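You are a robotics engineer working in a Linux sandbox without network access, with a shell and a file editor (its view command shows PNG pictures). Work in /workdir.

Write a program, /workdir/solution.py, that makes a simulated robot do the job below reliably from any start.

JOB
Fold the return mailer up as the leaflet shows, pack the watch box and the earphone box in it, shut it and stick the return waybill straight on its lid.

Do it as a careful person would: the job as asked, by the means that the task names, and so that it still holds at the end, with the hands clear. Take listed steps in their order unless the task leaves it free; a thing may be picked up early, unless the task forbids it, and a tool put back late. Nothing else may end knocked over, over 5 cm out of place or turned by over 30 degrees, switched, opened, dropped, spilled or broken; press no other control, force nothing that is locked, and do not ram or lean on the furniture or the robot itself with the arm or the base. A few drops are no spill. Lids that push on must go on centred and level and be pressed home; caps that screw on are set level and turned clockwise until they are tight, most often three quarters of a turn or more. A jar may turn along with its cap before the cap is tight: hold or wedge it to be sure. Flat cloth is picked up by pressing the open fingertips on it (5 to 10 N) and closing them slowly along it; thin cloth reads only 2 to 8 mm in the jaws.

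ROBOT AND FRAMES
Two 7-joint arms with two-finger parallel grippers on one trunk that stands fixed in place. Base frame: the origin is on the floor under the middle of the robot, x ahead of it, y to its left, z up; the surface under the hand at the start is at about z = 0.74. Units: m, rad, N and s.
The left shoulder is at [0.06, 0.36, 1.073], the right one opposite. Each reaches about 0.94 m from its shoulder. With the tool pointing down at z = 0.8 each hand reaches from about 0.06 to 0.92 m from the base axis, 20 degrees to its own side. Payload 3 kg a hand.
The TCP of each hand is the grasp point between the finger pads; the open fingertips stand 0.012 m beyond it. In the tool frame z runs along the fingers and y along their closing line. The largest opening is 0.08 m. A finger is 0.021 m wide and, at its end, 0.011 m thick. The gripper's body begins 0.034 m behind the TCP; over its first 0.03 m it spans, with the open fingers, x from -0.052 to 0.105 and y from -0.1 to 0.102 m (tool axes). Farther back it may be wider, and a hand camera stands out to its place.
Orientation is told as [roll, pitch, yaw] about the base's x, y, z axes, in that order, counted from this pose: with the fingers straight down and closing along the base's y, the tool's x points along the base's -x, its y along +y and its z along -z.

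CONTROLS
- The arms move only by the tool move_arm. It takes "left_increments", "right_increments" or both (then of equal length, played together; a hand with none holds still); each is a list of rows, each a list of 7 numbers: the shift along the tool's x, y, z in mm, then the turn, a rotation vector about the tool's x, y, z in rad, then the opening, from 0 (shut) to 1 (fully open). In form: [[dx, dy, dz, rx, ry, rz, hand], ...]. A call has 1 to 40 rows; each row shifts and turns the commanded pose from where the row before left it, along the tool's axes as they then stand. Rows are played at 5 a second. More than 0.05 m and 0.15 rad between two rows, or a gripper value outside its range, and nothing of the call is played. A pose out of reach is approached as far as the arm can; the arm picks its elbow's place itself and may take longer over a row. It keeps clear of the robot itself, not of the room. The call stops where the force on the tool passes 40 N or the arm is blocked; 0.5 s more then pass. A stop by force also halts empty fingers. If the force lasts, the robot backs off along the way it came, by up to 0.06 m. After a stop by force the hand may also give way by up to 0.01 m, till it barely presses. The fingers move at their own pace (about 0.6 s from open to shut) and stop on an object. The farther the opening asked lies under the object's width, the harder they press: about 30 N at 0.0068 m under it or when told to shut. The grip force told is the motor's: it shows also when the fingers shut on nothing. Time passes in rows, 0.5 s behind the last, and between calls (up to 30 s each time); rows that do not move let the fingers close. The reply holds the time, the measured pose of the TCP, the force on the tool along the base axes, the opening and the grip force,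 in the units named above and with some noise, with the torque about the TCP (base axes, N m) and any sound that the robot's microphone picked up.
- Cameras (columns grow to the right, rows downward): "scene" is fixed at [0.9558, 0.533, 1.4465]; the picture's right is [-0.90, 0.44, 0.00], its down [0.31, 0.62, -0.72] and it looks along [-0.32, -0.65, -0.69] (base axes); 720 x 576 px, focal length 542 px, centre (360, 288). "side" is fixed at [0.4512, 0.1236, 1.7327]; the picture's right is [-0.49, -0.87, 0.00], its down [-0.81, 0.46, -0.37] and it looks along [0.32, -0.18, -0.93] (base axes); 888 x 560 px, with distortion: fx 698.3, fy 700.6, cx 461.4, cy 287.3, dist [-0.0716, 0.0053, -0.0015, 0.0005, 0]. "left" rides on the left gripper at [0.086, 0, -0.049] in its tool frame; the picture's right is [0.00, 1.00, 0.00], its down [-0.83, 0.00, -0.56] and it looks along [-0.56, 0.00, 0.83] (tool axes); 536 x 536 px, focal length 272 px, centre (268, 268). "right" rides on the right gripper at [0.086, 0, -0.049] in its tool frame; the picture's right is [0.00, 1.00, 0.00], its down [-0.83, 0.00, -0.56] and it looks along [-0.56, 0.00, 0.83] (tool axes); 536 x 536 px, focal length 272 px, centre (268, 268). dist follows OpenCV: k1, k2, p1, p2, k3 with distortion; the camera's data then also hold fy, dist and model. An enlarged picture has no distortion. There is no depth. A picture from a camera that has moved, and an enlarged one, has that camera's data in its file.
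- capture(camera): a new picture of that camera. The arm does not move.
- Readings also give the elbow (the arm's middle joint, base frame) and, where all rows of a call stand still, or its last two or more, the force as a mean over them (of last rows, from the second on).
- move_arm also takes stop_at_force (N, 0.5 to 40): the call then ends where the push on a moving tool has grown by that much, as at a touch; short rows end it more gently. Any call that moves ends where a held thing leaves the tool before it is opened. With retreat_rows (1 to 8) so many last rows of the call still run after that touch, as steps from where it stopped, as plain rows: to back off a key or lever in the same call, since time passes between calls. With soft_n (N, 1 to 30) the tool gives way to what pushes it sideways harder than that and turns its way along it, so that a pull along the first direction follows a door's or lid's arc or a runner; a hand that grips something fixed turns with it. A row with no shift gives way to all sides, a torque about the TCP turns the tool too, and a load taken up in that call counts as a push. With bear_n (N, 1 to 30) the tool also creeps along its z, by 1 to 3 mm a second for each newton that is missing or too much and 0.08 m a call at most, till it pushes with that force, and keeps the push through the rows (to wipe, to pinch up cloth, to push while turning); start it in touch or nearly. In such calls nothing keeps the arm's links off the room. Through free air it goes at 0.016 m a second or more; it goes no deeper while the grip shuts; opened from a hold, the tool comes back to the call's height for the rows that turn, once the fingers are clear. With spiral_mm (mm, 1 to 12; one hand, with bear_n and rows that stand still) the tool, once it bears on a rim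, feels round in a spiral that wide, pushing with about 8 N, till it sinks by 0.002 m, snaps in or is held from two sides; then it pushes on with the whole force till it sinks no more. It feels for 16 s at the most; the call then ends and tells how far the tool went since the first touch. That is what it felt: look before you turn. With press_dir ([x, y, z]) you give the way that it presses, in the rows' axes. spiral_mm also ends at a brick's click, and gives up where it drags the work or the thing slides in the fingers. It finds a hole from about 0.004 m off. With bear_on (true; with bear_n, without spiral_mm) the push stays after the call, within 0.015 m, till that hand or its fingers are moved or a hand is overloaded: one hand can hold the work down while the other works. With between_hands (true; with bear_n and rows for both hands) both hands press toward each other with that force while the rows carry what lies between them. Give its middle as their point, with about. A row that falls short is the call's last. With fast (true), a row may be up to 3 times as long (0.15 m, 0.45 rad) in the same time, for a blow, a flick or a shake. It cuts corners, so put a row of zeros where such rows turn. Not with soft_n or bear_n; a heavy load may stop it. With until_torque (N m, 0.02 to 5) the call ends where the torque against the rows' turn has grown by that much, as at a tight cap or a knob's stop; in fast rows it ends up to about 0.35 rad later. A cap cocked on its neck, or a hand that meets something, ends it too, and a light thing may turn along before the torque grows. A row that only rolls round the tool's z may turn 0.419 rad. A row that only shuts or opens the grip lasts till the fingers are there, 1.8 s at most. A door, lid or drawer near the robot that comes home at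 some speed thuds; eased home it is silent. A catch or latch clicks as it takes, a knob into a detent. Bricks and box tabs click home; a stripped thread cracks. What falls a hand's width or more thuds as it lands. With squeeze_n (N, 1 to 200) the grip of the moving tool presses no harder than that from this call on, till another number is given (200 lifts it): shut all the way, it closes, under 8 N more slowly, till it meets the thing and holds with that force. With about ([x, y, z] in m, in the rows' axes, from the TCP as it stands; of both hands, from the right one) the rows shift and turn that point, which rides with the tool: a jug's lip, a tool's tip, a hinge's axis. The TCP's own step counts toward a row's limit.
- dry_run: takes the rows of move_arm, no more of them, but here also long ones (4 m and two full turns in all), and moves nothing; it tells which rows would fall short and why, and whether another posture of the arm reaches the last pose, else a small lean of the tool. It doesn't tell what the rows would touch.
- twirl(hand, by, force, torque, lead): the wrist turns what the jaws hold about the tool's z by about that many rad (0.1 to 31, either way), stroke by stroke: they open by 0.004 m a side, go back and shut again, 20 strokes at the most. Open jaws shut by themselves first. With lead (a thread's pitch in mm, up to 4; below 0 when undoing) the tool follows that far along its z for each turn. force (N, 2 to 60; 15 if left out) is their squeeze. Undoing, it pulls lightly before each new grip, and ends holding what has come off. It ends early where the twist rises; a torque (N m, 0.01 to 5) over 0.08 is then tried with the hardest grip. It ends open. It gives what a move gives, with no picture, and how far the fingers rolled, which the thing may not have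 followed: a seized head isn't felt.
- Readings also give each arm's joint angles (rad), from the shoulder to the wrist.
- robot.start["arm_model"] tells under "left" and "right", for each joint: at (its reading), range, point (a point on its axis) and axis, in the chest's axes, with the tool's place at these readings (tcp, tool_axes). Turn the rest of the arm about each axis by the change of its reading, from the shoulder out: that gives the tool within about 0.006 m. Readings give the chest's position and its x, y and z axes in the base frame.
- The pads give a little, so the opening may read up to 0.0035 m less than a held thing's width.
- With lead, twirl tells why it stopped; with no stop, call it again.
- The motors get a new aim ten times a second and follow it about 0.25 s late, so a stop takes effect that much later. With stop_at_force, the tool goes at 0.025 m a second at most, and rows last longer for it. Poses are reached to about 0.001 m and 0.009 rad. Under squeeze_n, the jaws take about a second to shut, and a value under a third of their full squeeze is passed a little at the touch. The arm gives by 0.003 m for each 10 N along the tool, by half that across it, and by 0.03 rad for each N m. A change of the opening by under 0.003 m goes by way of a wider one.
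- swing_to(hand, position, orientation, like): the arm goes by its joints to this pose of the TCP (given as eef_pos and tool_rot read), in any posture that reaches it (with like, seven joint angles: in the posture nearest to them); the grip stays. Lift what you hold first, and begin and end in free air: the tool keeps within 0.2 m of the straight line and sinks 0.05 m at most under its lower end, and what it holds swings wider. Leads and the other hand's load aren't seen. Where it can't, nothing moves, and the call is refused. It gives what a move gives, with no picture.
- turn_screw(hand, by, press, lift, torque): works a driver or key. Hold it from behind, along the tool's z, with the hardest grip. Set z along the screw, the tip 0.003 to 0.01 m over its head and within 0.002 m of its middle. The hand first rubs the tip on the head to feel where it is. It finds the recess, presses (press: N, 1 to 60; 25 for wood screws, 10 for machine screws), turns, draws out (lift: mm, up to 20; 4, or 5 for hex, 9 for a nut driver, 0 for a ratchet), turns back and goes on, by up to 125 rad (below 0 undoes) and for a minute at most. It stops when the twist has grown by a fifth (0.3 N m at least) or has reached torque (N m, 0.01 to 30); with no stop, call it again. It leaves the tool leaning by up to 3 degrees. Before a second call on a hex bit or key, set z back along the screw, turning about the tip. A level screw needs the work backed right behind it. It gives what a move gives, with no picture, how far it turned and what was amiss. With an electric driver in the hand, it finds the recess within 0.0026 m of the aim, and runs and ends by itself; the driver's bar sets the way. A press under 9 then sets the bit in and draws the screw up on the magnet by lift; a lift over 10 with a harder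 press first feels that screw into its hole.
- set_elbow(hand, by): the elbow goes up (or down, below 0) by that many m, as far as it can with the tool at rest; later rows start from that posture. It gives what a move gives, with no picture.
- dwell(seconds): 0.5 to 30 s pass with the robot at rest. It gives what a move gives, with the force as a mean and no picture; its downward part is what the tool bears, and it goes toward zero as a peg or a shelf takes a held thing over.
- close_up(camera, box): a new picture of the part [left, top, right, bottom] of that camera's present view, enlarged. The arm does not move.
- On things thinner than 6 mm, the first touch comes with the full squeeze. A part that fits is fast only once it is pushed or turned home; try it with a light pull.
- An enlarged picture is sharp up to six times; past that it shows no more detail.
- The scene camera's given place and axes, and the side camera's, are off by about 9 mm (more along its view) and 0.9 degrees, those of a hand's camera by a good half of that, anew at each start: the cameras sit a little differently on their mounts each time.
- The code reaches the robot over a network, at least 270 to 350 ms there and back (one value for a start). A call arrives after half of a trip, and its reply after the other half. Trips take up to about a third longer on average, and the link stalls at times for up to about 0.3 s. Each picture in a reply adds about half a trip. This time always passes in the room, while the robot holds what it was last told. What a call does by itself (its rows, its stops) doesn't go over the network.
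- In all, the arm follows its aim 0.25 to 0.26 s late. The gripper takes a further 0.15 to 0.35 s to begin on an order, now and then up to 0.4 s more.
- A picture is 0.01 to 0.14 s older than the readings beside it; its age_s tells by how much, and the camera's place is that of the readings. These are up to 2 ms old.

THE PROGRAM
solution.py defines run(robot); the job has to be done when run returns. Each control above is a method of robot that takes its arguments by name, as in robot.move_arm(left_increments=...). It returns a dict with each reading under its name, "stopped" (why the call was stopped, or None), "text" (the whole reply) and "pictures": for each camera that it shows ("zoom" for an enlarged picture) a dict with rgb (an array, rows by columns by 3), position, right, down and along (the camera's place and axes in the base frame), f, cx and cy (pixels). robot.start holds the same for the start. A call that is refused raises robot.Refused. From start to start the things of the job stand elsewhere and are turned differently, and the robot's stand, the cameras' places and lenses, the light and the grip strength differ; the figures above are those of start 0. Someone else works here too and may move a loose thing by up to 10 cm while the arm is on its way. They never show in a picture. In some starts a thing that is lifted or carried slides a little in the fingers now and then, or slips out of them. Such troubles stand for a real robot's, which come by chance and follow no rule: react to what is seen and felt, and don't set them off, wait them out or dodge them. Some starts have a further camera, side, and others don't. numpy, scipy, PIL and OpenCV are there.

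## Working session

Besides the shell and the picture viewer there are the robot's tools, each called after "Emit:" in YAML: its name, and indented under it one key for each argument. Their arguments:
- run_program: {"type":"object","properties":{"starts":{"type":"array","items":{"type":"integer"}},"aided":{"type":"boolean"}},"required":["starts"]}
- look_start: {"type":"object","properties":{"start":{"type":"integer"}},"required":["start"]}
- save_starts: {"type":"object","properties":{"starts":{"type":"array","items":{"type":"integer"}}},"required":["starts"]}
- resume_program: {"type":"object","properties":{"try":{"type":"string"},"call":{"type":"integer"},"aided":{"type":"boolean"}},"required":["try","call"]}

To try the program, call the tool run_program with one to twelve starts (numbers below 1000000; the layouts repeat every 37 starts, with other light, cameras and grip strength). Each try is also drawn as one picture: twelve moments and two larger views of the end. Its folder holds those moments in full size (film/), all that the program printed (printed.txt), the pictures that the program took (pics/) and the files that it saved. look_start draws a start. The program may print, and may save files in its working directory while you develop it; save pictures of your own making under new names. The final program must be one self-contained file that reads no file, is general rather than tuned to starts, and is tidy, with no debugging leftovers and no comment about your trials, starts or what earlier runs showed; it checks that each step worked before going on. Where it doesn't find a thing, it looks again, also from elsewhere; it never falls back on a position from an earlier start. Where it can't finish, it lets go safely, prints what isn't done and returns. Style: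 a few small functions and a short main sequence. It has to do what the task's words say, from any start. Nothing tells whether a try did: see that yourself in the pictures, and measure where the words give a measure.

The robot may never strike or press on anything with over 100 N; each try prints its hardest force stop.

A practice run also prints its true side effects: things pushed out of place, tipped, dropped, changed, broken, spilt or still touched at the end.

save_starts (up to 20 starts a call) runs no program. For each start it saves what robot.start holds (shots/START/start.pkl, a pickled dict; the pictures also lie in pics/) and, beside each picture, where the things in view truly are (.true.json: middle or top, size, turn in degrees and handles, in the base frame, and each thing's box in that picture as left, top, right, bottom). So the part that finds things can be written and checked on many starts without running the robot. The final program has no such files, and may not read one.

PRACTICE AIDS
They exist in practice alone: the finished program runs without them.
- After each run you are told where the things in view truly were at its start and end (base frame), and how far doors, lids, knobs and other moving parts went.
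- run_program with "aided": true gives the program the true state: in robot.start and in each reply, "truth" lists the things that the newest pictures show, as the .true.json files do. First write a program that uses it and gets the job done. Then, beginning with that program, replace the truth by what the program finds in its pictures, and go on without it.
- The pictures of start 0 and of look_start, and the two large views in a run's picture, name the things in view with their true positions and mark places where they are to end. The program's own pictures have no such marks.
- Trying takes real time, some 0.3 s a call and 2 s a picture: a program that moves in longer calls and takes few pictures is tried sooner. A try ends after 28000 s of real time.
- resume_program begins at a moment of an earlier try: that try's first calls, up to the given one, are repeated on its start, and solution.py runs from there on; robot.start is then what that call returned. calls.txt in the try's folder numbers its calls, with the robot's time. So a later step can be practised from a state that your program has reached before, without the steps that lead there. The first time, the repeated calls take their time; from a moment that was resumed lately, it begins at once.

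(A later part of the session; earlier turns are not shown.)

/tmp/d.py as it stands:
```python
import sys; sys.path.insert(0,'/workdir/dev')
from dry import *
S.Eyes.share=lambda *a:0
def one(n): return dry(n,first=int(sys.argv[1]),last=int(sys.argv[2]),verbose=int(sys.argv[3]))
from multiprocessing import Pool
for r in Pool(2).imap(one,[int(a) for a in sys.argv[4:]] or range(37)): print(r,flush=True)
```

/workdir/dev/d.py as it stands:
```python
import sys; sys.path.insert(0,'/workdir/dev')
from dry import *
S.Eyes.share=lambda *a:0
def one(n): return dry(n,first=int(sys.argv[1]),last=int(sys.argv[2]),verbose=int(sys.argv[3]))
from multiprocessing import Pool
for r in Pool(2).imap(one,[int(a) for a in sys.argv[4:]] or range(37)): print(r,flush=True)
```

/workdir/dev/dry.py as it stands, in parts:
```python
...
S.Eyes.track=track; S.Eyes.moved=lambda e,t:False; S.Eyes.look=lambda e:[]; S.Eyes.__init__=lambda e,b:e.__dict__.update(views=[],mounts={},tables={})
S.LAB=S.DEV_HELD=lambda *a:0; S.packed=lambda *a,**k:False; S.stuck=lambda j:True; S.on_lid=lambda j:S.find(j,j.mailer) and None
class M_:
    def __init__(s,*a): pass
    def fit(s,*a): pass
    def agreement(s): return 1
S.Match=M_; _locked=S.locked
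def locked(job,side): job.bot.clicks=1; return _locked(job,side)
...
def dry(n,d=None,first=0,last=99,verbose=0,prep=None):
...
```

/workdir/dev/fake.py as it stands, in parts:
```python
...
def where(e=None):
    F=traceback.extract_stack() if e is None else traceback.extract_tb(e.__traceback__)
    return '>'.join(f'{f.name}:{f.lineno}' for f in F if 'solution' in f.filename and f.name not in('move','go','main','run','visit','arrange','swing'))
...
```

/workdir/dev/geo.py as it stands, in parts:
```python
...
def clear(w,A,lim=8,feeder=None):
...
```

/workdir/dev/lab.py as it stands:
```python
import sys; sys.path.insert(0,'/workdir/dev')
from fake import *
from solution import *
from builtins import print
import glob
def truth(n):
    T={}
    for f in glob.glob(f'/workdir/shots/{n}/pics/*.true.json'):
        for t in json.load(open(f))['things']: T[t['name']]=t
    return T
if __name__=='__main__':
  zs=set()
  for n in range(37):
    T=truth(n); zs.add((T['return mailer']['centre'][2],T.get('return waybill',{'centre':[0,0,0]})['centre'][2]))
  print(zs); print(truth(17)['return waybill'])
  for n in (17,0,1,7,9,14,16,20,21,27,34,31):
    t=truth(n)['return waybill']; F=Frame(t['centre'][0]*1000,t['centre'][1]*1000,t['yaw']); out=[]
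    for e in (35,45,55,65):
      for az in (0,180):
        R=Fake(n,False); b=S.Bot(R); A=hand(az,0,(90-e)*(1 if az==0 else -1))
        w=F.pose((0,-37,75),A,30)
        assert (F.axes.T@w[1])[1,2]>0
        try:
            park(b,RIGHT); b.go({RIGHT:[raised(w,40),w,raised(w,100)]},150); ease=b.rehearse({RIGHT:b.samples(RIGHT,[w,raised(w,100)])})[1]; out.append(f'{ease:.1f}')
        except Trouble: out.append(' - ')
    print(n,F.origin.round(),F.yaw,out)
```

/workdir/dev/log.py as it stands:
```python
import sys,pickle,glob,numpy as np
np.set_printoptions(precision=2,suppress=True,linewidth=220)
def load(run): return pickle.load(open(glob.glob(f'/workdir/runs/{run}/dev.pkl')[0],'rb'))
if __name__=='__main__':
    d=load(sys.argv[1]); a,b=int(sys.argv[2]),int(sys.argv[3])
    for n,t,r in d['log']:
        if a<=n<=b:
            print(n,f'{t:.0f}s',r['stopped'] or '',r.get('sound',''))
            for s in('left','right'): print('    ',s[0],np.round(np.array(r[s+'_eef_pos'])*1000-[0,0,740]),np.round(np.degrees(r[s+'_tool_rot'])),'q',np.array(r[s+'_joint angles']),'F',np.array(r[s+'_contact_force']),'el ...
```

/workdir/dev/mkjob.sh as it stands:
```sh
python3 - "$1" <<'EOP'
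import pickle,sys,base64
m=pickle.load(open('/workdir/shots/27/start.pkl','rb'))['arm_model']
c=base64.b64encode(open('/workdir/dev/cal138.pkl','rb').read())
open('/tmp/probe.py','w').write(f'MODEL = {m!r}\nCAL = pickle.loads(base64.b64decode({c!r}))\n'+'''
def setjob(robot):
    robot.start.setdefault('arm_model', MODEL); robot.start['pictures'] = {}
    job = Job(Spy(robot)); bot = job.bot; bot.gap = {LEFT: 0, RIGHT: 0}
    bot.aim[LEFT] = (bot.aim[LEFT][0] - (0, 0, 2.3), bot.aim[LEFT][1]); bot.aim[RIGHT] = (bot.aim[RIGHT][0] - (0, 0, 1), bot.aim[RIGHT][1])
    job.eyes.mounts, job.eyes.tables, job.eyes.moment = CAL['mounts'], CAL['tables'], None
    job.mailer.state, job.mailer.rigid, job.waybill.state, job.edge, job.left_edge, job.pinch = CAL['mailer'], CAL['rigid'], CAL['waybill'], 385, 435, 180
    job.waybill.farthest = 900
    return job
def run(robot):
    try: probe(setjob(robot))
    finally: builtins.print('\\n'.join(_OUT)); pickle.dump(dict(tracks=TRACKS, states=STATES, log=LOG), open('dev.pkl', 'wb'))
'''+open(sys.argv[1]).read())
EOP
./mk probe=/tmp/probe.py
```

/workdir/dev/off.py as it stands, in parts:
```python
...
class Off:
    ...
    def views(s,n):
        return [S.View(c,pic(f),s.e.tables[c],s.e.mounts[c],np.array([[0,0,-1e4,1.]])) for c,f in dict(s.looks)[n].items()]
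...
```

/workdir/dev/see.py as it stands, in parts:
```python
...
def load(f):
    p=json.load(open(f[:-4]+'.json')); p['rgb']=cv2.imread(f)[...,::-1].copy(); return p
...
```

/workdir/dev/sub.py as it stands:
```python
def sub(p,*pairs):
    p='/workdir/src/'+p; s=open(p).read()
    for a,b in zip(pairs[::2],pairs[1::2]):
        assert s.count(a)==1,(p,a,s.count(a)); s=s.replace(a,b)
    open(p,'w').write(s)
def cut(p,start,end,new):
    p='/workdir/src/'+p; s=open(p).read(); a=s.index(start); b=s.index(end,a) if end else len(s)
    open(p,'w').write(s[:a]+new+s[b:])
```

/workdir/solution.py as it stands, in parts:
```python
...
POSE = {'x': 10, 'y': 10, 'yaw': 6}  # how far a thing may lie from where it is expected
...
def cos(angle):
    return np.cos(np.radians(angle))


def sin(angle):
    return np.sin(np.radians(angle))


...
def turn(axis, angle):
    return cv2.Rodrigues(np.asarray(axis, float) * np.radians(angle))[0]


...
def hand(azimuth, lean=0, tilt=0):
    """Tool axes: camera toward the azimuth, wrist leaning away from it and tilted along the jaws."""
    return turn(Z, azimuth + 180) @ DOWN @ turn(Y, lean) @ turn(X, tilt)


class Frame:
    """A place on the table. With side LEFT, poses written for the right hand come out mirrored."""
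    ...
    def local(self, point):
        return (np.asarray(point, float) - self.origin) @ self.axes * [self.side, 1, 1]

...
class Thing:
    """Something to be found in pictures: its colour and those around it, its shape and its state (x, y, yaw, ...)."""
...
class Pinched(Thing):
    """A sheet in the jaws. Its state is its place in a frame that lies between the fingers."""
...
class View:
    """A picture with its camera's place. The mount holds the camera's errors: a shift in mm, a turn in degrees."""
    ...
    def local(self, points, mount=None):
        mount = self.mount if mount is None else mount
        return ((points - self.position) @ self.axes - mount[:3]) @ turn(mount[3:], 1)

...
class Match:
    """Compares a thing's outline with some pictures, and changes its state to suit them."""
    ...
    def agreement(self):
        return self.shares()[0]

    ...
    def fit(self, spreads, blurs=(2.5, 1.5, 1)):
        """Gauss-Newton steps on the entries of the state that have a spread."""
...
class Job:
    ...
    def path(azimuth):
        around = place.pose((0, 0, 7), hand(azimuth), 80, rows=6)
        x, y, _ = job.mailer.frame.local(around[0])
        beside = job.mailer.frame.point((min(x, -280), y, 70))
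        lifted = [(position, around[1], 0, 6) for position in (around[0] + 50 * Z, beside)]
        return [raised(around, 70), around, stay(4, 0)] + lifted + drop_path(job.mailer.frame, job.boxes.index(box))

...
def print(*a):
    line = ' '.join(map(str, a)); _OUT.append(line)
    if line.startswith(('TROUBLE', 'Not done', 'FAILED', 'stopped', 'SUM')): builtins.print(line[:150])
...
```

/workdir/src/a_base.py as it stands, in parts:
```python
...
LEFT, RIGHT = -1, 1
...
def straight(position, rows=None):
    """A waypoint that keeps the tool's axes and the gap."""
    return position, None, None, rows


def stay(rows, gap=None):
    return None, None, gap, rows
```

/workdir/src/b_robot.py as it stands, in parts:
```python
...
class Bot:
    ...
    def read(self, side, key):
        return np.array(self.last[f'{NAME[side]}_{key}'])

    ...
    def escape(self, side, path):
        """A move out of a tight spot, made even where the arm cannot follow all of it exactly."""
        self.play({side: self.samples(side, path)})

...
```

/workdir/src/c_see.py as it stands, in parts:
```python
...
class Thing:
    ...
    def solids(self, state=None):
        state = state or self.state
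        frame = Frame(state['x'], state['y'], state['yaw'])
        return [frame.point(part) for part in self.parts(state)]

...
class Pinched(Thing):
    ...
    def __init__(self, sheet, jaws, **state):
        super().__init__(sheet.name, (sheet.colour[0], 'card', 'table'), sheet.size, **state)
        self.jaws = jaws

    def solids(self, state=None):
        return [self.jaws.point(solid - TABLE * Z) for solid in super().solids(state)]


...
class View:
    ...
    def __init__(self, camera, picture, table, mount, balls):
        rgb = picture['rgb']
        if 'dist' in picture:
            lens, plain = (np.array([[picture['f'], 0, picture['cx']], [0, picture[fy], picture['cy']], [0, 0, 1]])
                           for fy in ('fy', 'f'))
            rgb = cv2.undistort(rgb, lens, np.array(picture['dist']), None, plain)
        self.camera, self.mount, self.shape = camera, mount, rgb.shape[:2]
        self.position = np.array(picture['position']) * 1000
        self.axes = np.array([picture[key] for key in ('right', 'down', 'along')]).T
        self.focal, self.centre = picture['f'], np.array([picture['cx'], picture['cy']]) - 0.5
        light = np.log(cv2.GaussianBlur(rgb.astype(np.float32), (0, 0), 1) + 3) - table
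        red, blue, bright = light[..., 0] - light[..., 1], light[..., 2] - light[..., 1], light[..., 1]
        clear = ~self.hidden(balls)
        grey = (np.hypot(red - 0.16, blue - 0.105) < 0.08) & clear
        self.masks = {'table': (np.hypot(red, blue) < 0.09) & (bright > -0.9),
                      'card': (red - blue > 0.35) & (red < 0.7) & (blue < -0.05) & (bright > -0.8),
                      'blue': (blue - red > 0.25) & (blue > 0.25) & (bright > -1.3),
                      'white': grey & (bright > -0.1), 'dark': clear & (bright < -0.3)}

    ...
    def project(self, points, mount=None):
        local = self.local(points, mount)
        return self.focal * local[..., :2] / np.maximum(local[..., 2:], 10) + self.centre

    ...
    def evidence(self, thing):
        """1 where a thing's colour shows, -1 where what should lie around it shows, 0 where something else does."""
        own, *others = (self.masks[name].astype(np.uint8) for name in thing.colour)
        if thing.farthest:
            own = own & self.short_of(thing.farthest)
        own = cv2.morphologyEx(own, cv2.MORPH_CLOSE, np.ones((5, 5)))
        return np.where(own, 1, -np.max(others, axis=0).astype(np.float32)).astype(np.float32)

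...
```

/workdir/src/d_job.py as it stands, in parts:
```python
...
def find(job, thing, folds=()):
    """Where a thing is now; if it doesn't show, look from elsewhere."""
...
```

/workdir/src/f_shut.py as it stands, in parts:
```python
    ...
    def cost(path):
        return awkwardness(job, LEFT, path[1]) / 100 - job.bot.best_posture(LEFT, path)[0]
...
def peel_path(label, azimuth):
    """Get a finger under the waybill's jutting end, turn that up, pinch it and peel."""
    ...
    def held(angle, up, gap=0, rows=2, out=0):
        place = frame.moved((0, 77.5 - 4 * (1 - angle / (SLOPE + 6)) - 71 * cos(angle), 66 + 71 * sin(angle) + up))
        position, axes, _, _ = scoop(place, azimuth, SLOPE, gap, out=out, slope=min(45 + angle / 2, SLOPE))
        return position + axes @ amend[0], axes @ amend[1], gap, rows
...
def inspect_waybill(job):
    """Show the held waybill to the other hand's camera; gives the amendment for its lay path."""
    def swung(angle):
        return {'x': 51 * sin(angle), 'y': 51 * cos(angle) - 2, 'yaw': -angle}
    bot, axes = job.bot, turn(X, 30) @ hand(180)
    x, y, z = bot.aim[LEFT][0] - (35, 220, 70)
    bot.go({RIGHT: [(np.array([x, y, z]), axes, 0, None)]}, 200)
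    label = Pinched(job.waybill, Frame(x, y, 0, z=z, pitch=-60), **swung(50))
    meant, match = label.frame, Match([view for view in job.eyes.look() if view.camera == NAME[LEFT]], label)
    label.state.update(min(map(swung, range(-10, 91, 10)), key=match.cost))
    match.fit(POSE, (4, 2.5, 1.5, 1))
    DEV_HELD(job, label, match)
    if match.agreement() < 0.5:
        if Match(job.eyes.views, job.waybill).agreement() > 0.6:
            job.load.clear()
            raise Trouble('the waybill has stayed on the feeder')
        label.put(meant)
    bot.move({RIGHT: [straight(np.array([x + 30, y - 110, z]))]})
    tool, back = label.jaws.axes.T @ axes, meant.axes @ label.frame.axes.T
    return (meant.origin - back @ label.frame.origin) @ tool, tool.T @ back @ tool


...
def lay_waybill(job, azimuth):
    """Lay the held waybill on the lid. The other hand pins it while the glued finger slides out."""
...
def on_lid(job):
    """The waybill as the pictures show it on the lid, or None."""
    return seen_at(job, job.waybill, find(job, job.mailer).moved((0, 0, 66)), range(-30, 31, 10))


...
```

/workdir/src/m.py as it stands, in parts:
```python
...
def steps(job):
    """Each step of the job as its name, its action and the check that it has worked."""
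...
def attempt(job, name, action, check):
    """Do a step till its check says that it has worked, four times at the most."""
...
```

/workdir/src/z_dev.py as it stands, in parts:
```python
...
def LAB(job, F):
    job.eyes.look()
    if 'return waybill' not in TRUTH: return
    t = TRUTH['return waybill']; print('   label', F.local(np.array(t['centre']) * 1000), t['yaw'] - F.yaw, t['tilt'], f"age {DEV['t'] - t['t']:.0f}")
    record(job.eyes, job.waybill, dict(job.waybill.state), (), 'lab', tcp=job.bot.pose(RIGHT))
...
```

```bash
cd /workdir && cat dev/rep.py | head -40; cat > dev/held.py <<'E'
# replay the in-jaws fit on all recorded inspections, with and without the swing search
import sys,glob,json,pickle,cv2,numpy as np; sys.path.insert(0,'/workdir')
import solution as S
from solution import *
from builtins import print
def pic(f):
    d=json.load(open(f[:-3]+'json')); d['rgb']=cv2.imread(f)[...,::-1].copy(); return d
def swung(a): return {'x':51*sin(a),'y':51*cos(a)-2,'yaw':-a}
for f in sorted(glob.glob('/workdir/runs/0[67]*/dev.pkl')):
    try: d=pickle.load(open(f,'rb'))
    except Exception as e: continue
    for t in d['tracks']:
        if t['kind']!='held': continue
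        files=sorted(glob.glob(f[:-7]+'pics/*_left.png'),key=lambda f:int(f.split('/')[-1].split('_')[0]))
        c,i,balls=[v for v in t['views'] if v[0]=='left'][0]
        off=len(files)-1-max(v[1] for u in d['tracks'] for v in u['views'] if v[0]=='left')
        V=View(c,pic(files[i+off]),t['tables'][c],t['mounts'][c],balls)
        x,y,z=t['tcp'][0]; out=[]
        for search in (0,1):
            L=Pinched(Thing('waybill',('white',),(60,102,0)),Frame(x,y,0,z=z,pitch=-60),**swung(50)); m=Match([V],L)
            if search: L.state.update(min(map(swung,range(-10,91,10)),key=m.cost))
            m.fit(POSE,(4,2.5,1.5,1)); out+=[np.array([L.state[k] for k in POSE])-(39.1,30.8,-50),round(m.agreement(),2)]
        w=t['truth'].get('return waybill')
        print(f.split('/')[-2],files[i+off].split('/')[-1],*out,w and (L.jaws.local(np.array(w['centre'])*1000)-(39.1,30.8,0),w['yaw']))
E
python3 dev/held.py
```

```text
# replay of recorded looks
import sys,os; sys.path.insert(0,'/workdir/dev'); os.chdir('/workdir')
from lab import *
import log as LG, time
from functools import lru_cache
def loadpic(f):
    p=json.load(open(f[:-4]+'.json')); p['rgb']=cv2.imread(f)[...,::-1].copy(); return p
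def und(p):
    if 'dist' in p:
        K=lambda fy:np.array([[p['f'],0,p['cx']],[0,fy,p['cy']],[0,0,1]]); return cv2.undistort(p['rgb'],K(p['fy']),np.array(p['dist']),None,K(p['f']))
    return p['rgb']
@lru_cache(None)
def run(r): return LG.load(r)
def tracks(r,name=None,kind=None):
    out,last=[],None
    for t in run(r)['tracks']:
        key=(t['n'],t['name'],t['kind'])
        if (name is None or t['name']==name) and (kind is None or t['kind']==kind) and key!=last: out.append(t); last=key
    return out
@lru_cache(None)
def tcol(f): return S.table_colour(loadpic(f)['rgb'])
def views(r,t):
    V=[]
    for cam,k,balls in t['views']:
        fs=sorted(glob.glob(f'runs/{r}/pics/*_{cam}.png'))
        if 'resumed' in t: fs=[f for f in fs if '/000_' not in f]
        p=loadpic(fs[k]); v=S.View(cam,p,tcol(fs[0]) if '/000_' in fs[0] else t['tables'][cam],t['mounts'][cam],balls); v.rgb=und(p); v.pic=p; V.append(v)
    return V
def thing(t,which='after'):
    return (S.Mailer if t['name']=='mailer' else S.Thing)(t['name'],t['colour'],t['size'],**{k:v for k,v in t[which].items() if isinstance(k,str)}).__class__ and mk(t,t[which])
def mk(t,state):
    o=(S.Mailer if t['name']=='mailer' else S.Thing)(t['name'],t['colour'],t['size']); o.state=dict(state); return o
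def true_mailer(t):
    T=t['truth']; m=T['return mailer']; o=S.Mailer('mailer',('card','table')); o.state=dict(x=m['centre'][0]*1000,y=m['centre'][1]*1000,yaw=m['yaw'])
    o.state.update({S.KEY[n]:u['now'] for n,u in T.items() if n in S.KEY}); return o
def show(V,things,colour=None,cols=4,w=480,out='/tmp/m.png',crop=None):
    ims=[]
    for v,th in zip(V,things if isinstance(things[0],list) else [things]*len(V)):
        im=v.rgb[...,::-1].copy()
        if colour: e=v.evidence(colour); im=(im*.7+np.where(e[...,None]>0,(0,40,76),np.where(e[...,None]<0,(76,0,0),0))).astype('u1')
067_start14 561_left.png [-3.8 -1.3  1.3] 0.94 [-3.8 -1.3  1.3] 0.94 (array([-2. ,  0. , -3.6]), -31.0)
067_start17 579_left.png [-6.3 -3.   1. ] 0.95 [-6.3 -3.   1. ] 0.95 (array([-6. , -3.8, -3.4]), -31.0)
067_start23 547_left.png [4.4 6.7 1.9] 0.06 [4.4 6.7 1.9] 0.06 (array([-0.1,  1.5, -4.6]), -30.0)
067_start26 478_left.png [-0.  -0.2  1.5] 0.91 [-0.  -0.2  1.5] 0.91 (array([ 1.4,  0.3, -3.9]), -30.0)
067_start5 561_left.png [-2.4 -0.4  0.2] 0.94 [-2.4 -0.4  0.2] 0.94 (array([-0.3,  0. , -3.8]), -31.0)
067_start7 577_left.png [-8.1 -5.2  1.5] 0.92 [-8.1 -5.2  1.5] 0.92 (array([-7. , -5.5, -3.4]), 150.0)
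067_start9 524_left.png [-6.1 -3.1  0.9] 0.95 [-6.1 -3.1  0.9] 0.95 (array([-4.7, -3.4, -3.9]), -31.0)
070_start0 556_left.png [-2.2 -1.9  0.9] 0.96 [-2.2 -1.9  0.9] 0.96 (array([-1.1, -1.2, -4.4]), -31.0)
070_start1 480_left.png [-2.2 -1.4  0.7] 0.95 [-2.2 -1.4  0.7] 0.95 (array([-0.7, -1.9, -3.4]), -31.0)
070_start11 532_left.png [-7.1 -5.6  2.3] 0.69 [-7.1 -5.6  2.3] 0.69 (array([-6.4, -5. , -4.1]), -32.0)
070_start12 587_left.png [-1.7 -1.2  1.2] 0.95 [-1.7 -1.2  1.2] 0.95 (array([-0.2, -1.3, -4.1]), -31.0)
070_start2 656_left.png [-0.9 -2.3  1.1] 0.95 [-0.9 -2.3  1.1] 0.95 (array([ 1. , -2.2, -4. ]), -30.0)
070_start20 683_left.png [ 0.  -0.9  0.8] 0.96 [ 0.  -0.9  0.8] 0.96 (array([ 1.4, -0.9, -4.1]), 149.0)
070_start21 588_left.png [-4.4 -2.5  2.8] 0.44 [-4.4 -2.5  2.8] 0.44 (array([-2.7,  0.1, -4. ]), -31.0)
070_start3 504_left.png [-1.4 -2.  -0.1] 0.92 [-1.4 -2.  -0.1] 0.92 (array([-1.5, -1.4, -3.7]), -31.0)
070_start31 460_left.png [-1.9 -3.5  1. ] 0.95 [-1.9 -3.5  1. ] 0.95 (array([-1.7, -3.9, -3.4]), -30.0)
071_start15 501_left.png [-0.5 -7.2  0.9] 0.06 [  2.8 -14.9 -16.3] 0.05 (array([-0.2, -4.2, -4. ]), 149.0)
071_start16 536_left.png [-2.4 -2.3  1. ] 0.95 [-2.4 -2.3  1. ] 0.95 (array([-1.5, -0.9, -3.8]), 149.0)
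071_start24 554_left.png [-1.1  0.2  0.7] 0.96 [-1.1  0.2  0.7] 0.96 (array([ 1. ,  0.2, -3.3]), 149.0)
071_start28 560_left.png [-1.3 -1.9 -0.1] 0.96 [-1.3 -1.9 -0.1] 0.96 (array([-0.4, -1.2, -4.1]), 148.0)
071_start30 451_left.png [ 0.4 -2.3 -0.7] 0.05 [  2.5  -7.6 -10.1] 0.06 (array([ 0.3, -1. , -3.6]), -32.0)
071_start32 527_left.png [-1.8 -2.   2.4] 0.94 [-1.8 -2.   2.4] 0.94 (array([-1. , -2.1, -4.5]), -31.0)
071_start36 521_left.png [-1.6 -2.4  1.2] 0.95 [-1.6 -2.4  1.2] 0.95 (array([-1.2, -1.4, -3.9]), 149.0)
071_start4 470_left.png [-3.1 -4.7  3.7] 0.78 [-3.1 -4.7  3.7] 0.78 (array([-1.3, -2.9, -3.7]), 150.0)
071_start43 489_left.png [-2.2  0.2 -0.3] 0.94 [-2.2  0.2 -0.3] 0.94 (array([-0.5,  0.2, -3.7]), -31.0)
071_start71 594_left.png [-0.1  0.   0.9] 0.95 [-0.1  0.   0.9] 0.95 (array([ 1.5,  0.1, -3.2]), 150.0)
071_start72 501_left.png [-1.8 -1.2  1.4] 0.94 [-1.8 -1.2  1.4] 0.94 (array([-0.5, -1.3, -4. ]), 149.0)
071_start8 466_left.png [-1.8 -0.2  1.4] 0.94 [-1.8 -0.2  1.4] 0.94 (array([-0.5,  0.6, -4.3]), 148.0)
076_start138 487_left.png [-48.7 -23.8   5.9] 0.36 [-43.2  21.5  55.8] 0.74 (array([-43.4,  22.3,  -3.9]), 3.0)
076_start138 521_left.png [-41.3 -16.2  25.5] 0.26 [-36.3  17.7  50.5] 0.62 (array([-35.7,  23.8,  -3.2]), -1.0)
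```

```bash
cd /workdir && cat > /tmp/h2.py <<'E'
exec(open('/workdir/dev/held.py').read().split('for f in sorted')[0])
ims=[]
for f in sorted(glob.glob('/workdir/runs/0[67]*/dev.pkl')):
    try: d=pickle.load(open(f,'rb'))
    except Exception as e: continue
    for t in d['tracks']:
        if t['kind']!='held': continue
        files=sorted(glob.glob(f[:-7]+'pics/*_left.png'),key=lambda f:int(f.split('/')[-1].split('_')[0]))
        c,i,balls=[v for v in t['views'] if v[0]=='left'][0]
        off=len(files)-1-max(v[1] for u in d['tracks'] for v in u['views'] if v[0]=='left')
        P=pic(files[i+off]); V=View(c,P,t['tables'][c],t['mounts'][c],balls)
        x,y,z=t['tcp'][0]
        L=Pinched(Thing('waybill',('white',),(40,70,0)),Frame(x,y,0,z=z,pitch=-60),**swung(50 if '076' not in f else 0))
        m=np.zeros(V.shape,np.uint8); cv2.fillConvexPoly(m,cv2.convexHull(V.project(L.solids()[0]).astype(np.int32)),1)
        light=np.log(cv2.GaussianBlur(P['rgb'].astype(np.float32),(0,0),1)+3)-t['tables'][c]; l=light[m>0]
        print(f.split('/')[-2],np.round([np.median(l[:,0]-l[:,1])*100,np.median(l[:,2]-l[:,1])*100,*np.percentile(l[:,1],(20,50,80))*100]))
        if any(k in f for k in('067_start23','071_start15','071_start30','070_start21','071_start8','076')): ims.append(P['rgb'][230:480,130:380,::-1])
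cv2.imwrite('/tmp/s.png',np.hstack(ims))
E
python3 /tmp/h2.py
```

```text
067_start14 [10. 13.  0. 11. 18.]
067_start17 [11. 14. 27. 37. 41.]
067_start23 [ 4.  9. -6.  7. 14.]
067_start26 [ 13.  15. -24. -11.  -3.]
067_start5 [12. 15. -7.  3.  7.]
067_start7 [13. 10. -1.  8. 14.]
067_start9 [13. 15. -6.  4. 11.]
070_start0 [ 13.  16. -14.  -2.   4.]
070_start1 [ 11.  16. -10.  -1.   5.]
070_start11 [  9.  14. -29. -19. -13.]
070_start12 [12. 16. -4.  5. 10.]
070_start2 [12. 15.  0. 10. 14.]
070_start20 [15. 10. 32. 34. 35.]
070_start21 [ 11.  14. -49. -38. -22.]
070_start3 [ 12.  15. -20. -10.  -4.]
070_start31 [ 14.  15. -14.  -3.   3.]
071_start15 [ 12.   9. -42. -39. -32.]
071_start16 [14. 10.  2.  4.  6.]
071_start24 [15. 10.  6.  8. 12.]
071_start28 [16. 11. 27. 29. 30.]
071_start30 [  9.  14. -53. -41. -31.]
071_start32 [12. 15. -7.  6. 14.]
071_start36 [14. 11.  6. 10. 13.]
071_start4 [ 12.  10. -24. -21. -14.]
071_start43 [ 13.  16. -11.  -0.   7.]
071_start71 [15. 10. 22. 23. 24.]
071_start72 [15. 11. -7. -2.  4.]
071_start8 [13. 11. 14. 17. 20.]
076_start138 [  9.  16. -33. -17. -10.]
076_start138 [  9.  16. -42. -26. -17.]
```

View /tmp/s.png

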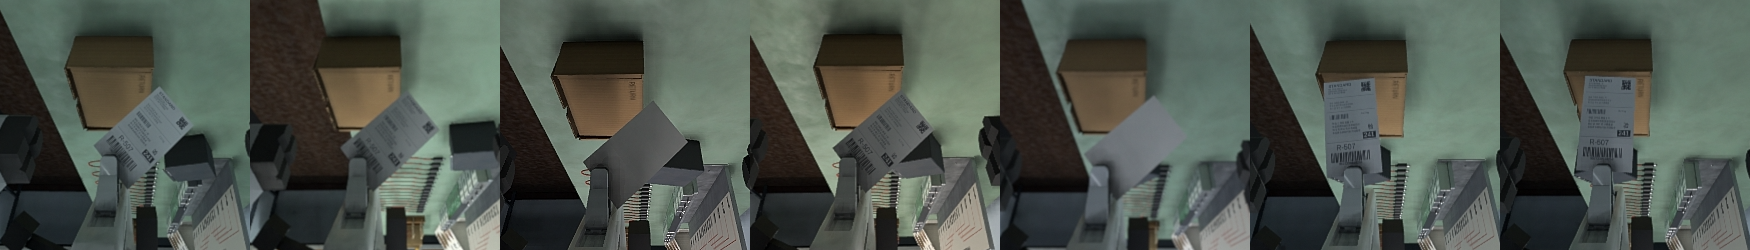

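```bash
cd /workdir && python3 - <<'E'
import sys; sys.path.insert(0,'/workdir/dev')
from sub import *
sub('c_see.py',"""                      'white': grey & (bright > -0.1), 'dark': clear & (bright < -0.3)}""",
"""                      'white': grey & (bright > -0.1), 'dark': clear & (bright < -0.3),
                      'shaded white': (np.hypot(red - 0.12, blue - 0.135) < 0.095) & clear & (bright > -0.65)}""",
"(sheet.colour[0], 'card', 'table'), sheet.size","('shaded white', 'card', 'table'), sheet.size")
E
./mk >/dev/null; python3 dev/held.py | sed 's/_left.png//'
```

```text
067_start14 561 [-1.9 -2.6 -1.4] 0.96 [-1.9 -2.6 -1.4] 0.96 (array([-2. ,  0. , -3.6]), -31.0)
067_start17 579 [-5.3 -4.4  1.3] 0.96 [-5.3 -4.4  1.3] 0.96 (array([-6. , -3.8, -3.4]), -31.0)
067_start23 547 [5.8 7.2 0.5] 0.79 [5.8 7.2 0.5] 0.79 (array([-0.1,  1.5, -4.6]), -30.0)
067_start26 478 [ 1.2 -1.5  1.9] 0.95 [ 1.2 -1.5  1.9] 0.95 (array([ 1.4,  0.3, -3.9]), -30.0)
067_start5 561 [-1.2 -0.6  1.2] 0.95 [-1.2 -0.6  1.2] 0.95 (array([-0.3,  0. , -3.8]), -31.0)
067_start7 577 [-7.8 -6.   1.6] 0.93 [-7.8 -6.   1.6] 0.93 (array([-7. , -5.5, -3.4]), 150.0)
067_start9 524 [-5.7 -3.   0.1] 0.95 [-5.7 -3.   0.1] 0.95 (array([-4.7, -3.4, -3.9]), -31.0)
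070_start0 556 [-1.9 -1.2  0.2] 0.97 [-1.9 -1.2  0.2] 0.97 (array([-1.1, -1.2, -4.4]), -31.0)
070_start1 480 [-1.3 -2.1  0.7] 0.96 [-1.3 -2.1  0.7] 0.96 (array([-0.7, -1.9, -3.4]), -31.0)
070_start11 532 [-5.9 -5.9  2.4] 0.93 [-5.9 -5.9  2.4] 0.93 (array([-6.4, -5. , -4.1]), -32.0)
070_start12 587 [-0.2 -1.2  1.8] 0.96 [-0.2 -1.2  1.8] 0.96 (array([-0.2, -1.3, -4.1]), -31.0)
070_start2 656 [ 0.  -2.5  1.5] 0.96 [ 0.  -2.5  1.5] 0.96 (array([ 1. , -2.2, -4. ]), -30.0)
070_start20 683 [ 0.8 -1.2  1.1] 0.96 [ 0.8 -1.2  1.1] 0.96 (array([ 1.4, -0.9, -4.1]), 149.0)
070_start21 588 [-3.4 -0.5  0.5] 0.94 [-3.4 -0.5  0.5] 0.94 (array([-2.7,  0.1, -4. ]), -31.0)
070_start3 504 [-0.9 -2.2 -0.2] 0.96 [-0.9 -2.2 -0.2] 0.96 (array([-1.5, -1.4, -3.7]), -31.0)
070_start31 460 [-0.8 -4.   2.3] 0.97 [-0.8 -4.   2.3] 0.97 (array([-1.7, -3.9, -3.4]), -30.0)
071_start15 501 [ 2.3 -9.7  7.2] 0.97 [  3.  -10.8 -12.6] 0.96 (array([-0.2, -4.2, -4. ]), 149.0)
071_start16 536 [-1.7 -2.6  0.2] 0.95 [-1.7 -2.6  0.2] 0.95 (array([-1.5, -0.9, -3.8]), 149.0)
071_start24 554 [ 0.4 -0.8  1.7] 0.96 [ 0.4 -0.8  1.7] 0.96 (array([ 1. ,  0.2, -3.3]), 149.0)
071_start28 560 [ 0.6 -3.1  2.1] 0.97 [ 0.6 -3.1  2.1] 0.97 (array([-0.4, -1.2, -4.1]), 148.0)
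071_start30 451 [ 2.2 -3.6  4.4] 0.94 [ 2.2 -3.6  4.4] 0.94 (array([ 0.3, -1. , -3.6]), -32.0)
071_start32 527 [-0.3 -3.8  6.2] 0.95 [-0.3 -3.8  6.2] 0.95 (array([-1. , -2.1, -4.5]), -31.0)
071_start36 521 [-0.9 -3.2  2.1] 0.96 [-0.9 -3.2  2.1] 0.96 (array([-1.2, -1.4, -3.9]), 149.0)
071_start4 470 [-2.6 -4.5  0.8] 0.94 [-2.6 -4.5  0.8] 0.94 (array([-1.3, -2.9, -3.7]), 150.0)
071_start43 489 [-1.2 -1.   2.2] 0.96 [-1.2 -1.   2.2] 0.96 (array([-0.5,  0.2, -3.7]), -31.0)
071_start71 594 [ 0.4 -0.2  2.3] 0.95 [ 0.4 -0.2  2.3] 0.95 (array([ 1.5,  0.1, -3.2]), 150.0)
071_start72 501 [-1.7 -1.   0.9] 0.95 [-1.7 -1.   0.9] 0.95 (array([-0.5, -1.3, -4. ]), 149.0)
071_start8 466 [-1.  -0.6  1.4] 0.95 [-1.  -0.6  1.4] 0.95 (array([-0.5,  0.6, -4.3]), 148.0)
076_start138 487 [-41.1  16.4  41.6] 0.88 [-43.2  20.2  55.4] 0.96 (array([-43.4,  22.3,  -3.9]), 3.0)
076_start138 521 [-35.5  19.8  44. ] 0.95 [-36.2  20.1  48.6] 0.96 (array([-35.7,  23.8,  -3.2]), -1.0)
```

```bash
cd /workdir && cat > /tmp/h3.py <<'E'
exec(open('/workdir/dev/held.py').read().split('for f in sorted')[0])
ims=[]
for f in sorted(glob.glob('/workdir/runs/0[67]*/dev.pkl')):
    if not any(k+'/' in f for k in('067_start23','071_start15','071_start30','071_start32','067_start14')): continue
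    d=pickle.load(open(f,'rb'))
    for t in d['tracks']:
        if t['kind']!='held': continue
        files=sorted(glob.glob(f[:-7]+'pics/*_left.png'),key=lambda f:int(f.split('/')[-1].split('_')[0]))
        c,i,balls=[v for v in t['views'] if v[0]=='left'][0]
        off=len(files)-1-max(v[1] for u in d['tracks'] for v in u['views'] if v[0]=='left')
        P=pic(files[i+off]); V=View(c,P,t['tables'][c],t['mounts'][c],balls)
        x,y,z=t['tcp'][0]
        L=Pinched(Thing('waybill',('white',),(60,102,0)),Frame(x,y,0,z=z,pitch=-60),**swung(50)); m=Match([V],L); L.state.update(min(map(swung,range(-10,91,10)),key=m.cost)); m.fit(POSE,(4,2.5,1.5,1))
        e=V.evidence(L); a=np.clip(P['rgb'][...,::-1]*1.6,0,255).astype('u1'); b=(a*.5+np.where(e[...,None]>0,(0,60,120),np.where(e[...,None]<0,(120,0,0),0))).astype('u1')
        cv2.polylines(b,[cv2.convexHull(V.project(L.solids()[0]).astype(np.int32))],True,(0,255,0))
        ims.append(cv2.resize(np.vstack([a[270:480,160:370],b[270:480,160:370]]),None,fx=1.8,fy=1.8))
cv2.imwrite('/tmp/s.png',np.hstack(ims))
E
python3 /tmp/h3.py
```

```text
(no output)
```

View /tmp/s.png

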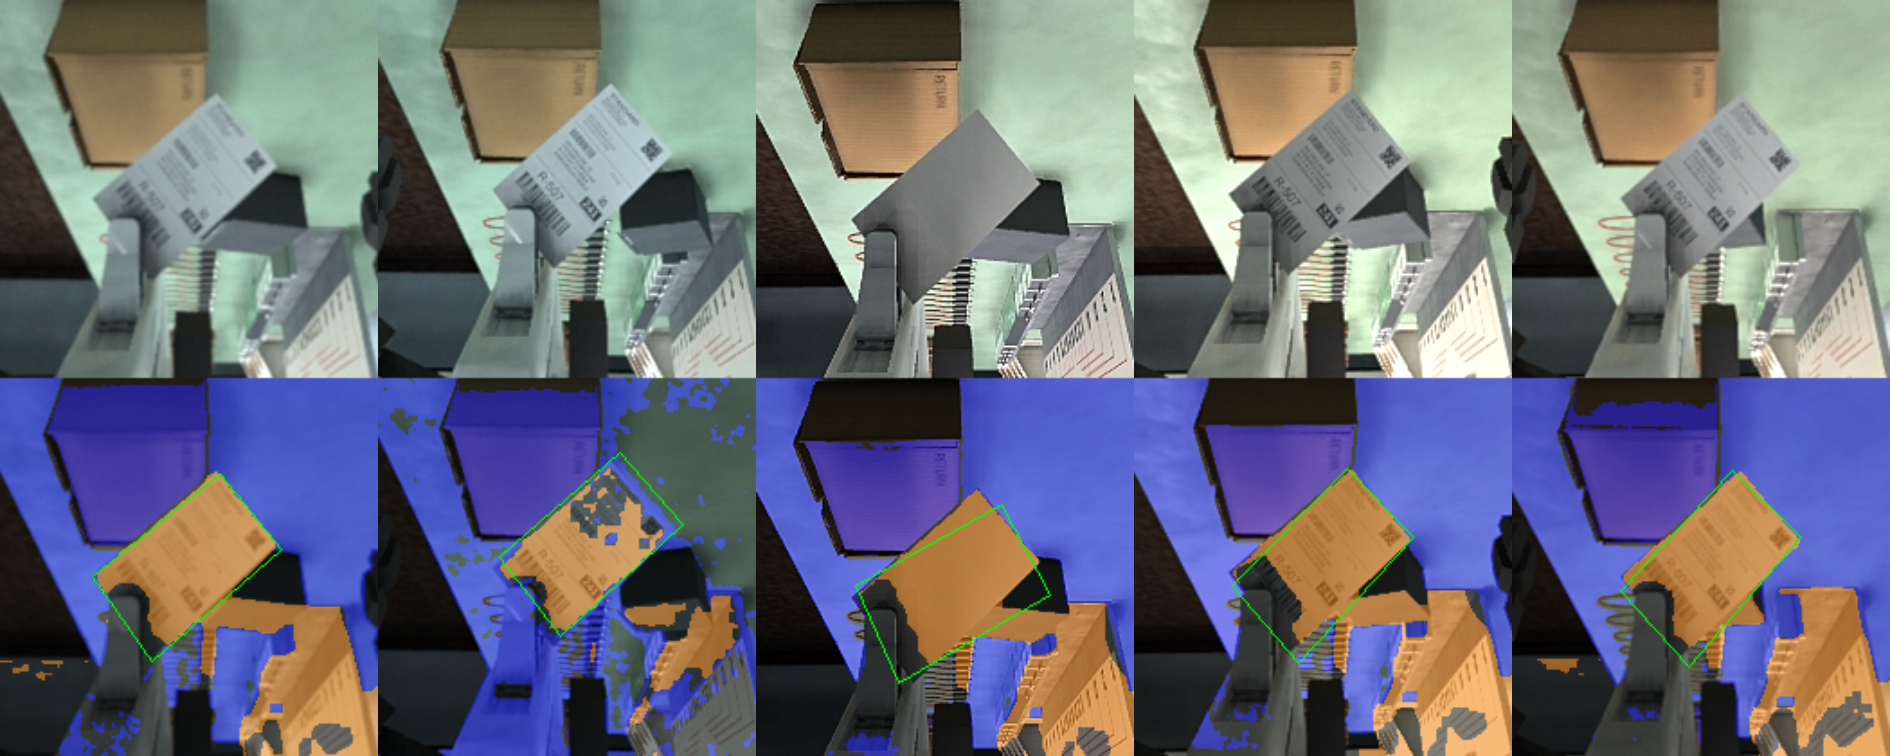

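```bash
cd /workdir && cat > /tmp/h4.py <<'E'
import sys; sys.path.insert(0,'/workdir/dev')
from off import *
from solution import *
from builtins import print
def swung(a): return {'x':51*sin(a),'y':51*cos(a)-2,'yaw':-a}
ims=[]
for run in sys.argv[1:]:
    o=Off(run)
    for n,L_ in o.looks[-12:]:
        r=pic(L_['right']); l=pic(L_['left'])
        if abs(np.array(r['right'])@(turn(X,30)@hand(180))[:,1]-1)>2e-3: continue
        ax=turn(X,30)@hand(180); tcp=np.array(r['position'])*1000-ax@(86,0,-49)
        if abs(tcp[1]-l['position'][1]*1000)>340: continue
        V=[v for v in o.views(n) if v.camera=='left'][0]; x,y,z=tcp; out=[]
        for col in ('white','shaded white'):
            L=Pinched(Thing('waybill',('white',),(60,102,0)),Frame(x,y,0,z=z,pitch=-60),**swung(50)); L.colour=(col,'card','table'); m=Match([V],L); m.fit(POSE,(4,2.5,1.5,1)); out+=[np.array([L.state[k] for k in POSE])-(39.1,30.8,-50),round(m.agreement(),2)]
        print(run,n,*out); a=np.clip(l['rgb'][...,::-1]*1.5,0,255).astype('u1')
        L=Pinched(Thing('waybill',('white',),(60,102,0)),Frame(x,y,0,z=z,pitch=-60),**swung(50))
        cv2.polylines(a,[cv2.convexHull(V.project(L.solids()[0]).astype(np.int32))],True,(0,255,0)); ims.append(cv2.resize(a[270:480,160:370],None,fx=1.8,fy=1.8))
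cv2.imwrite('/tmp/s.png',np.hstack(ims))
E
python3 /tmp/h4.py 072_start138 072_start121 072_start133 072_start144
```

```text
072_start138 438 [-2.1 -3.1  1.2] 0.78 [ -7.6 -12.2   6.2] 0.97
072_start121 466 [-1.2 -2.5  1.9] 0.05 [-5.8 -8.9  1.4] 0.94
072_start133 505 [-2.5 -3.3  1.1] 0.96 [-6.9 -9.4 -1.4] 0.98
072_start144 471 [-2.5 -7.6  0.2] 0.95 [ -3.6 -15.9  -0.1] 0.96
```

View /tmp/s.png

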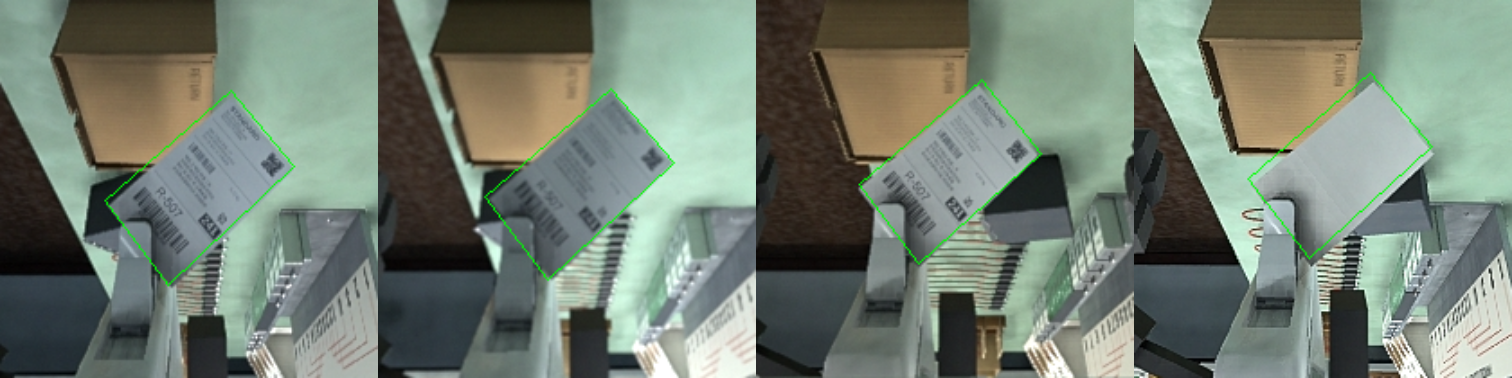

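```bash
cd /workdir && python3 - <<'E'
import sys; sys.path.insert(0,'/workdir/dev')
from sub import *
sub('f_shut.py',"- (35, 220, 70)","- (35, 190, 125)","straight(np.array([x + 30, y - 110, z]))","straight(np.array([x + 30, y - 140, z + 55]))")
s=open('/workdir/dev/dry.py').read()
s=s.replace("S.on_lid=lambda j:S.find(j,j.mailer) and None","S.on_lid=lambda j:S.find(j,j.mailer) and bool(j.load)")
s=s.replace("    def fit(s,*a): pass\n","    def fit(s,*a): pass\n    def cost(s,c): return abs(c['yaw']+50)\n")
open('/workdir/dev/dry.py','w').write(s)
E
./mk >/dev/null; time python3 dev/d.py 1 99 0 2>&1 | cut -c1-200 > /tmp/dry_new.txt; cat /tmp/dry_new.txt | cut -c1-130
```

```text
Still running in the background as job /tmp/bash_jobs.1000/0de340414caa (pid 7665).
```

```bash
cut -c1-150 /tmp/dry_new.txt
```

```text
0 E485 1086s [0.05, 33.13] ('raise_front_wall:1017>bring_to_edge:1006>find_way:872>find:793>park:783>play:306>call:240', (0.05, 'l7'))  (575,-130) s+<
     raising the front wall: watch box -1 finger [626. 119. 750.   8.]
     raising the back wall: watch box -4 finger [613. 136. 764.   9.]
1 E385 765s [0.27, 22.76]   (475,50) s+<35++15><35++15> (475,50) (525,50) (545,160) (505,20) (505,0)
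     packing the watch box: the arms cannot make this move pack:1297 [40.36, -8.59, 201.84]
2 E285 1196s [0.08, 33.13]   (375,0) s-<80+-100><35-+39> (375,0) (445,0) (495,10) (525,110) (470,-10) (470,-30)
3 E385 1003s [0.2, 22.51]   (475,60) s+<35++15><35++15> (475,60) (525,60) (545,160) (505,20) (505,10)
4 E385 1067s [0.16, 22.94]   (475,40) s-<35++15><35++15> (475,40) (525,40) (545,160) (505,20) (505,0)
5 E285 1128s [0.05, 33.13] ('stick_waybill:1478>lay_waybill:1459>inspect_waybill:1427>play:306>call:240', (0.05, 'r4'))  (375,-40) s-<80+-100><35++15>
6 E385 1018s [0.13, 27.09]   (475,-130)[37, -1, 46] s-<35++15><35-+15> (475,-130)[33, -1, 54] (525,-120)[32, -18, 30] (545,-80)[52, 51, -14] (545,-80)
7 E335 1025s [0.11, 27.09]   (425,-130) s-<35++15><35-+15> (425,-130) (495,-130) (545,-80)[51, 52, 0] (545,-80)[111, 66, 0] (545,-20) (505,-120) (505,
     raising the back wall: watch box 1 finger [492. 126. 764.   9.]
8 E385 1020s [0.24, 27.09]   (475,-60) s-<35++15><35++15> (475,-60) (525,-60) (525,-40)[64, 53, 3] (525,-40)[74, 108, 3] (545,40) (505,-100)
9 E435 1021s [0.17, 30.34]   (525,-110) s-<35++15><35++15> (525,-110) (535,-60)[92, 70, -15] (535,-60)[86, 153, -15] (545,0) (505,-140) drag[-61.  25.
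     raising the back wall: watch box -13 finger [490. 142. 753.   8.]
10 E385 1003s [0.18, 33.13]   (475,-40) s+<35++15><35++15> (475,-40) (525,-40) (525,-30) (545,100) (505,-80)
11 E285 1056s [0.07, 33.13]   (375,-90) s-<80+-100><80++60> (375,-90) (445,-80) (525,-40) (525,60) (470,-110)
     raising the back wall: leaflet -19 block
12 E335 1093s [0.13, 33.13]   (425,-10)[24, 64, -8] s+<35++15><35++15> (425,-10)[22, 90, -8] (495,-10) (525,0) (545,140) (505,-10) (505,-50)
13 E335 1040s [0.13, 33.13]   (425,-30) s-<35++15><35-+15> (425,-30) (495,-30) (525,-20) (545,70) (505,-90)
14 E335 1045s [0.07, 30.97]   (425,-100) s+<35-+15><35++374> (425,-100) (495,-80)[45, 20, -8] (545,-70)[28, -3, -14] (545,-70)[28, 9, -14] (545,50)[47
15 E335 1105s [0.13, 27.1]   (425,10) s+<35++15><35++15> (425,10) (495,10)[48, -18, 18] (525,30) (545,160) (505,-60) (505,-10)
     creasing the back wall: earphone box -2 cam [700. 118. 767.  22.]
16 E385 1053s [0.16, 27.1]   (475,-10)[24, 92, -7] s-<35++15><35++15> (475,-10)[24, 94, -7] (525,-10) (545,130) (505,10) (505,-50)
17 E335 1059s [0.22, 33.13]   (425,-40) s-<35++15><80++60> (425,-40) (495,-40) (525,-30) (545,110)[52, 102, 3] (505,-80) drag[-39.  11.] (505,-80)
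18 E385 1005s [0.23, 33.13]   (475,-40) s-<35++15><35++15> (475,-40) (525,-40) (525,-30) (545,100) (505,-60) (505,-70)
19 E435 1008s [0.24, 33.13]   (525,-40) s-<35++15><35++36> (525,-40) (545,80) (505,-80)
20 E335 1037s [0.07, 22.7]   (425,50) s+<35++15><35++15> (425,50) (495,50) (525,50) (545,160)[37, -7, 55] (505,-10)
     creasing the back wall: earphone box -5 corner [610. 246. 757.   5.]
21 E435 1107s [0.08, 27.1]   (525,0) s+<35++15><35++15> (525,0) (545,140) (505,-90) drag[-31.   5.] (505,20)
22 E435 1051s [0.09, 33.13]   (525,0) s-<35++15><35++15> (525,0) (525,-10) (545,140) (505,20) (505,-30)
23 E335 1056s [0.19, 33.13]   (425,-80) s-<35++15><35++15> (425,-80) (495,-80) (525,-40)[93, -16, -19] (545,10) (505,-120) (505,-110)
     raising the back wall: earphone box -4 finger [578. 166. 764.   9.], watch box -2 finger [472. 166. 764.   9.]
24 E435 1060s [0.24, 27.1]   (525,20) s+<35-+15><35++15> (525,20) (545,160) (505,20) (505,-10)
25 E335 1051s [0.17, 33.13]   (425,-60) s-<35++15><35++15> (425,-60) (495,-60) (525,-30) (525,-10) (545,70) (505,-110) (505,-80)
26 E385 985s [0.13, 27.09]   (475,-130)[55, -18, 39] s-<35++15><35++15> (475,-130)[58, -18, 39] (525,-130)[49, -18, 6] (545,-80)[52, -15, 20] (545,-80
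     raising the back wall: earphone box -5 finger [500. 122. 760.   8.]
27 E335 1029s [0.14, 33.13]   (425,-50) s-<35++15><80-+60> (425,-50) (495,-50) (525,-40) (545,50) (505,-90)
28 E335 1114s [0.13, 33.13]   (425,-10) s+<35++15><35++15> (425,-10) (495,-10) (525,-10) (545,110) (505,-10) drag[-25.   2.] (505,-50)
29 E435 960s [0.23, 31.49]   (525,-70) (525,-40)[99, 71, -5] (525,-40)[99, 123, -5] (545,10) (505,-80) (505,-90)
30 E335 1030s [0.2, 33.13]   (425,-80) s-<35+-55><35++15> (425,-80) (495,-80) (525,-40)[48, 25, -17] (525,-40)[53, 40, -17] (545,60) (505,-100)
31 E385 1028s [0.17, 33.13]   (475,-110) s-<35++15><35++15> (475,-110) (525,-110) (545,-70)[87, 58, -19] (545,-70)[86, 104, -19] (545,-10) (505,-110) 
     raising the back wall: watch box -0 finger [492. 136. 764.   9.]
32 E285 1065s [0.03, 33.13] ('find:793>park:783>leap:386>escape:292>play:306>call:240', (0.03, 'r4'))  (375,-70) s-<35+-55><35-+15> (375,-70) (445,-70
33 E335 1064s [0.13, 27.1]   (425,10) s+<35++15><35++15> (425,10) (495,10) (525,20) (545,160)[41, 32, -4] (505,0)
34 E285 1166s [0.11, 27.09]   (375,-30) s-<80+-100><35++48> (375,-30) (445,-30) (495,0)[35, 52, -12] (495,0)[42, 106, -12] (525,90) (470,-60) drag[-41
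35 E435 987s [0.21, 26.09]   (525,-130)[66, 28, -10] s-<35++19><35++15> (525,-130)[94, 130, -10] (555,-90)[94, 99, -18] (555,-90)[85, 46, -18] (545,-3
     raising the front wall: watch box 0 finger [553.  92. 757.   8.]
     raising the back wall: watch box -21 finger [510. 112. 746.   8.]
36 E335 1077s [0.23, 27.09]   (425,-90) s-<35++15><35-+15> (425,-90) (495,-80) (525,-40)[57, 67, -12] (525,-40)[79, 129, -12] (545,20) (505,-110) drag
```

```bash
cd /workdir && cat > /tmp/p1.py <<'E'
def probe(job):
    bot = job.bot; p = bot.aim[RIGHT][0]
    bot.escape(LEFT, [straight(bot.aim[LEFT][0] + up * Z + left * Y, 4) for up, left in ((20, 0), (100, 100))])
    bot.escape(RIGHT, [(p + d, None, gap, rows) for d, gap, rows in (((0, 0, 3), 14, 4), ((-8, 0, 8), 14, 3), ((-20, 0, 30), 14, 5), ((-70, 0, 84), 24, 5))] + [stay(6, 0)])
    LAB(job, job.mailer.frame); job.load[RIGHT] = peel_path(job.waybill.frame, 180)[::-1]
    for _ in range(2):
        if on_lid(job): break
        print('again'); lay_waybill(job, 180)
    job.load.clear()
    print('== press', attempt(job, *list(steps(job))[-1]))
    LAB(job, job.mailer.frame)
E
sed -i "s/job.edge, job.left_edge, job.pinch = /job.edge, job.left_edge, _ = /" dev/mkjob.sh; sh dev/mkjob.sh /tmp/p1.py
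```

```text
(no output)
```

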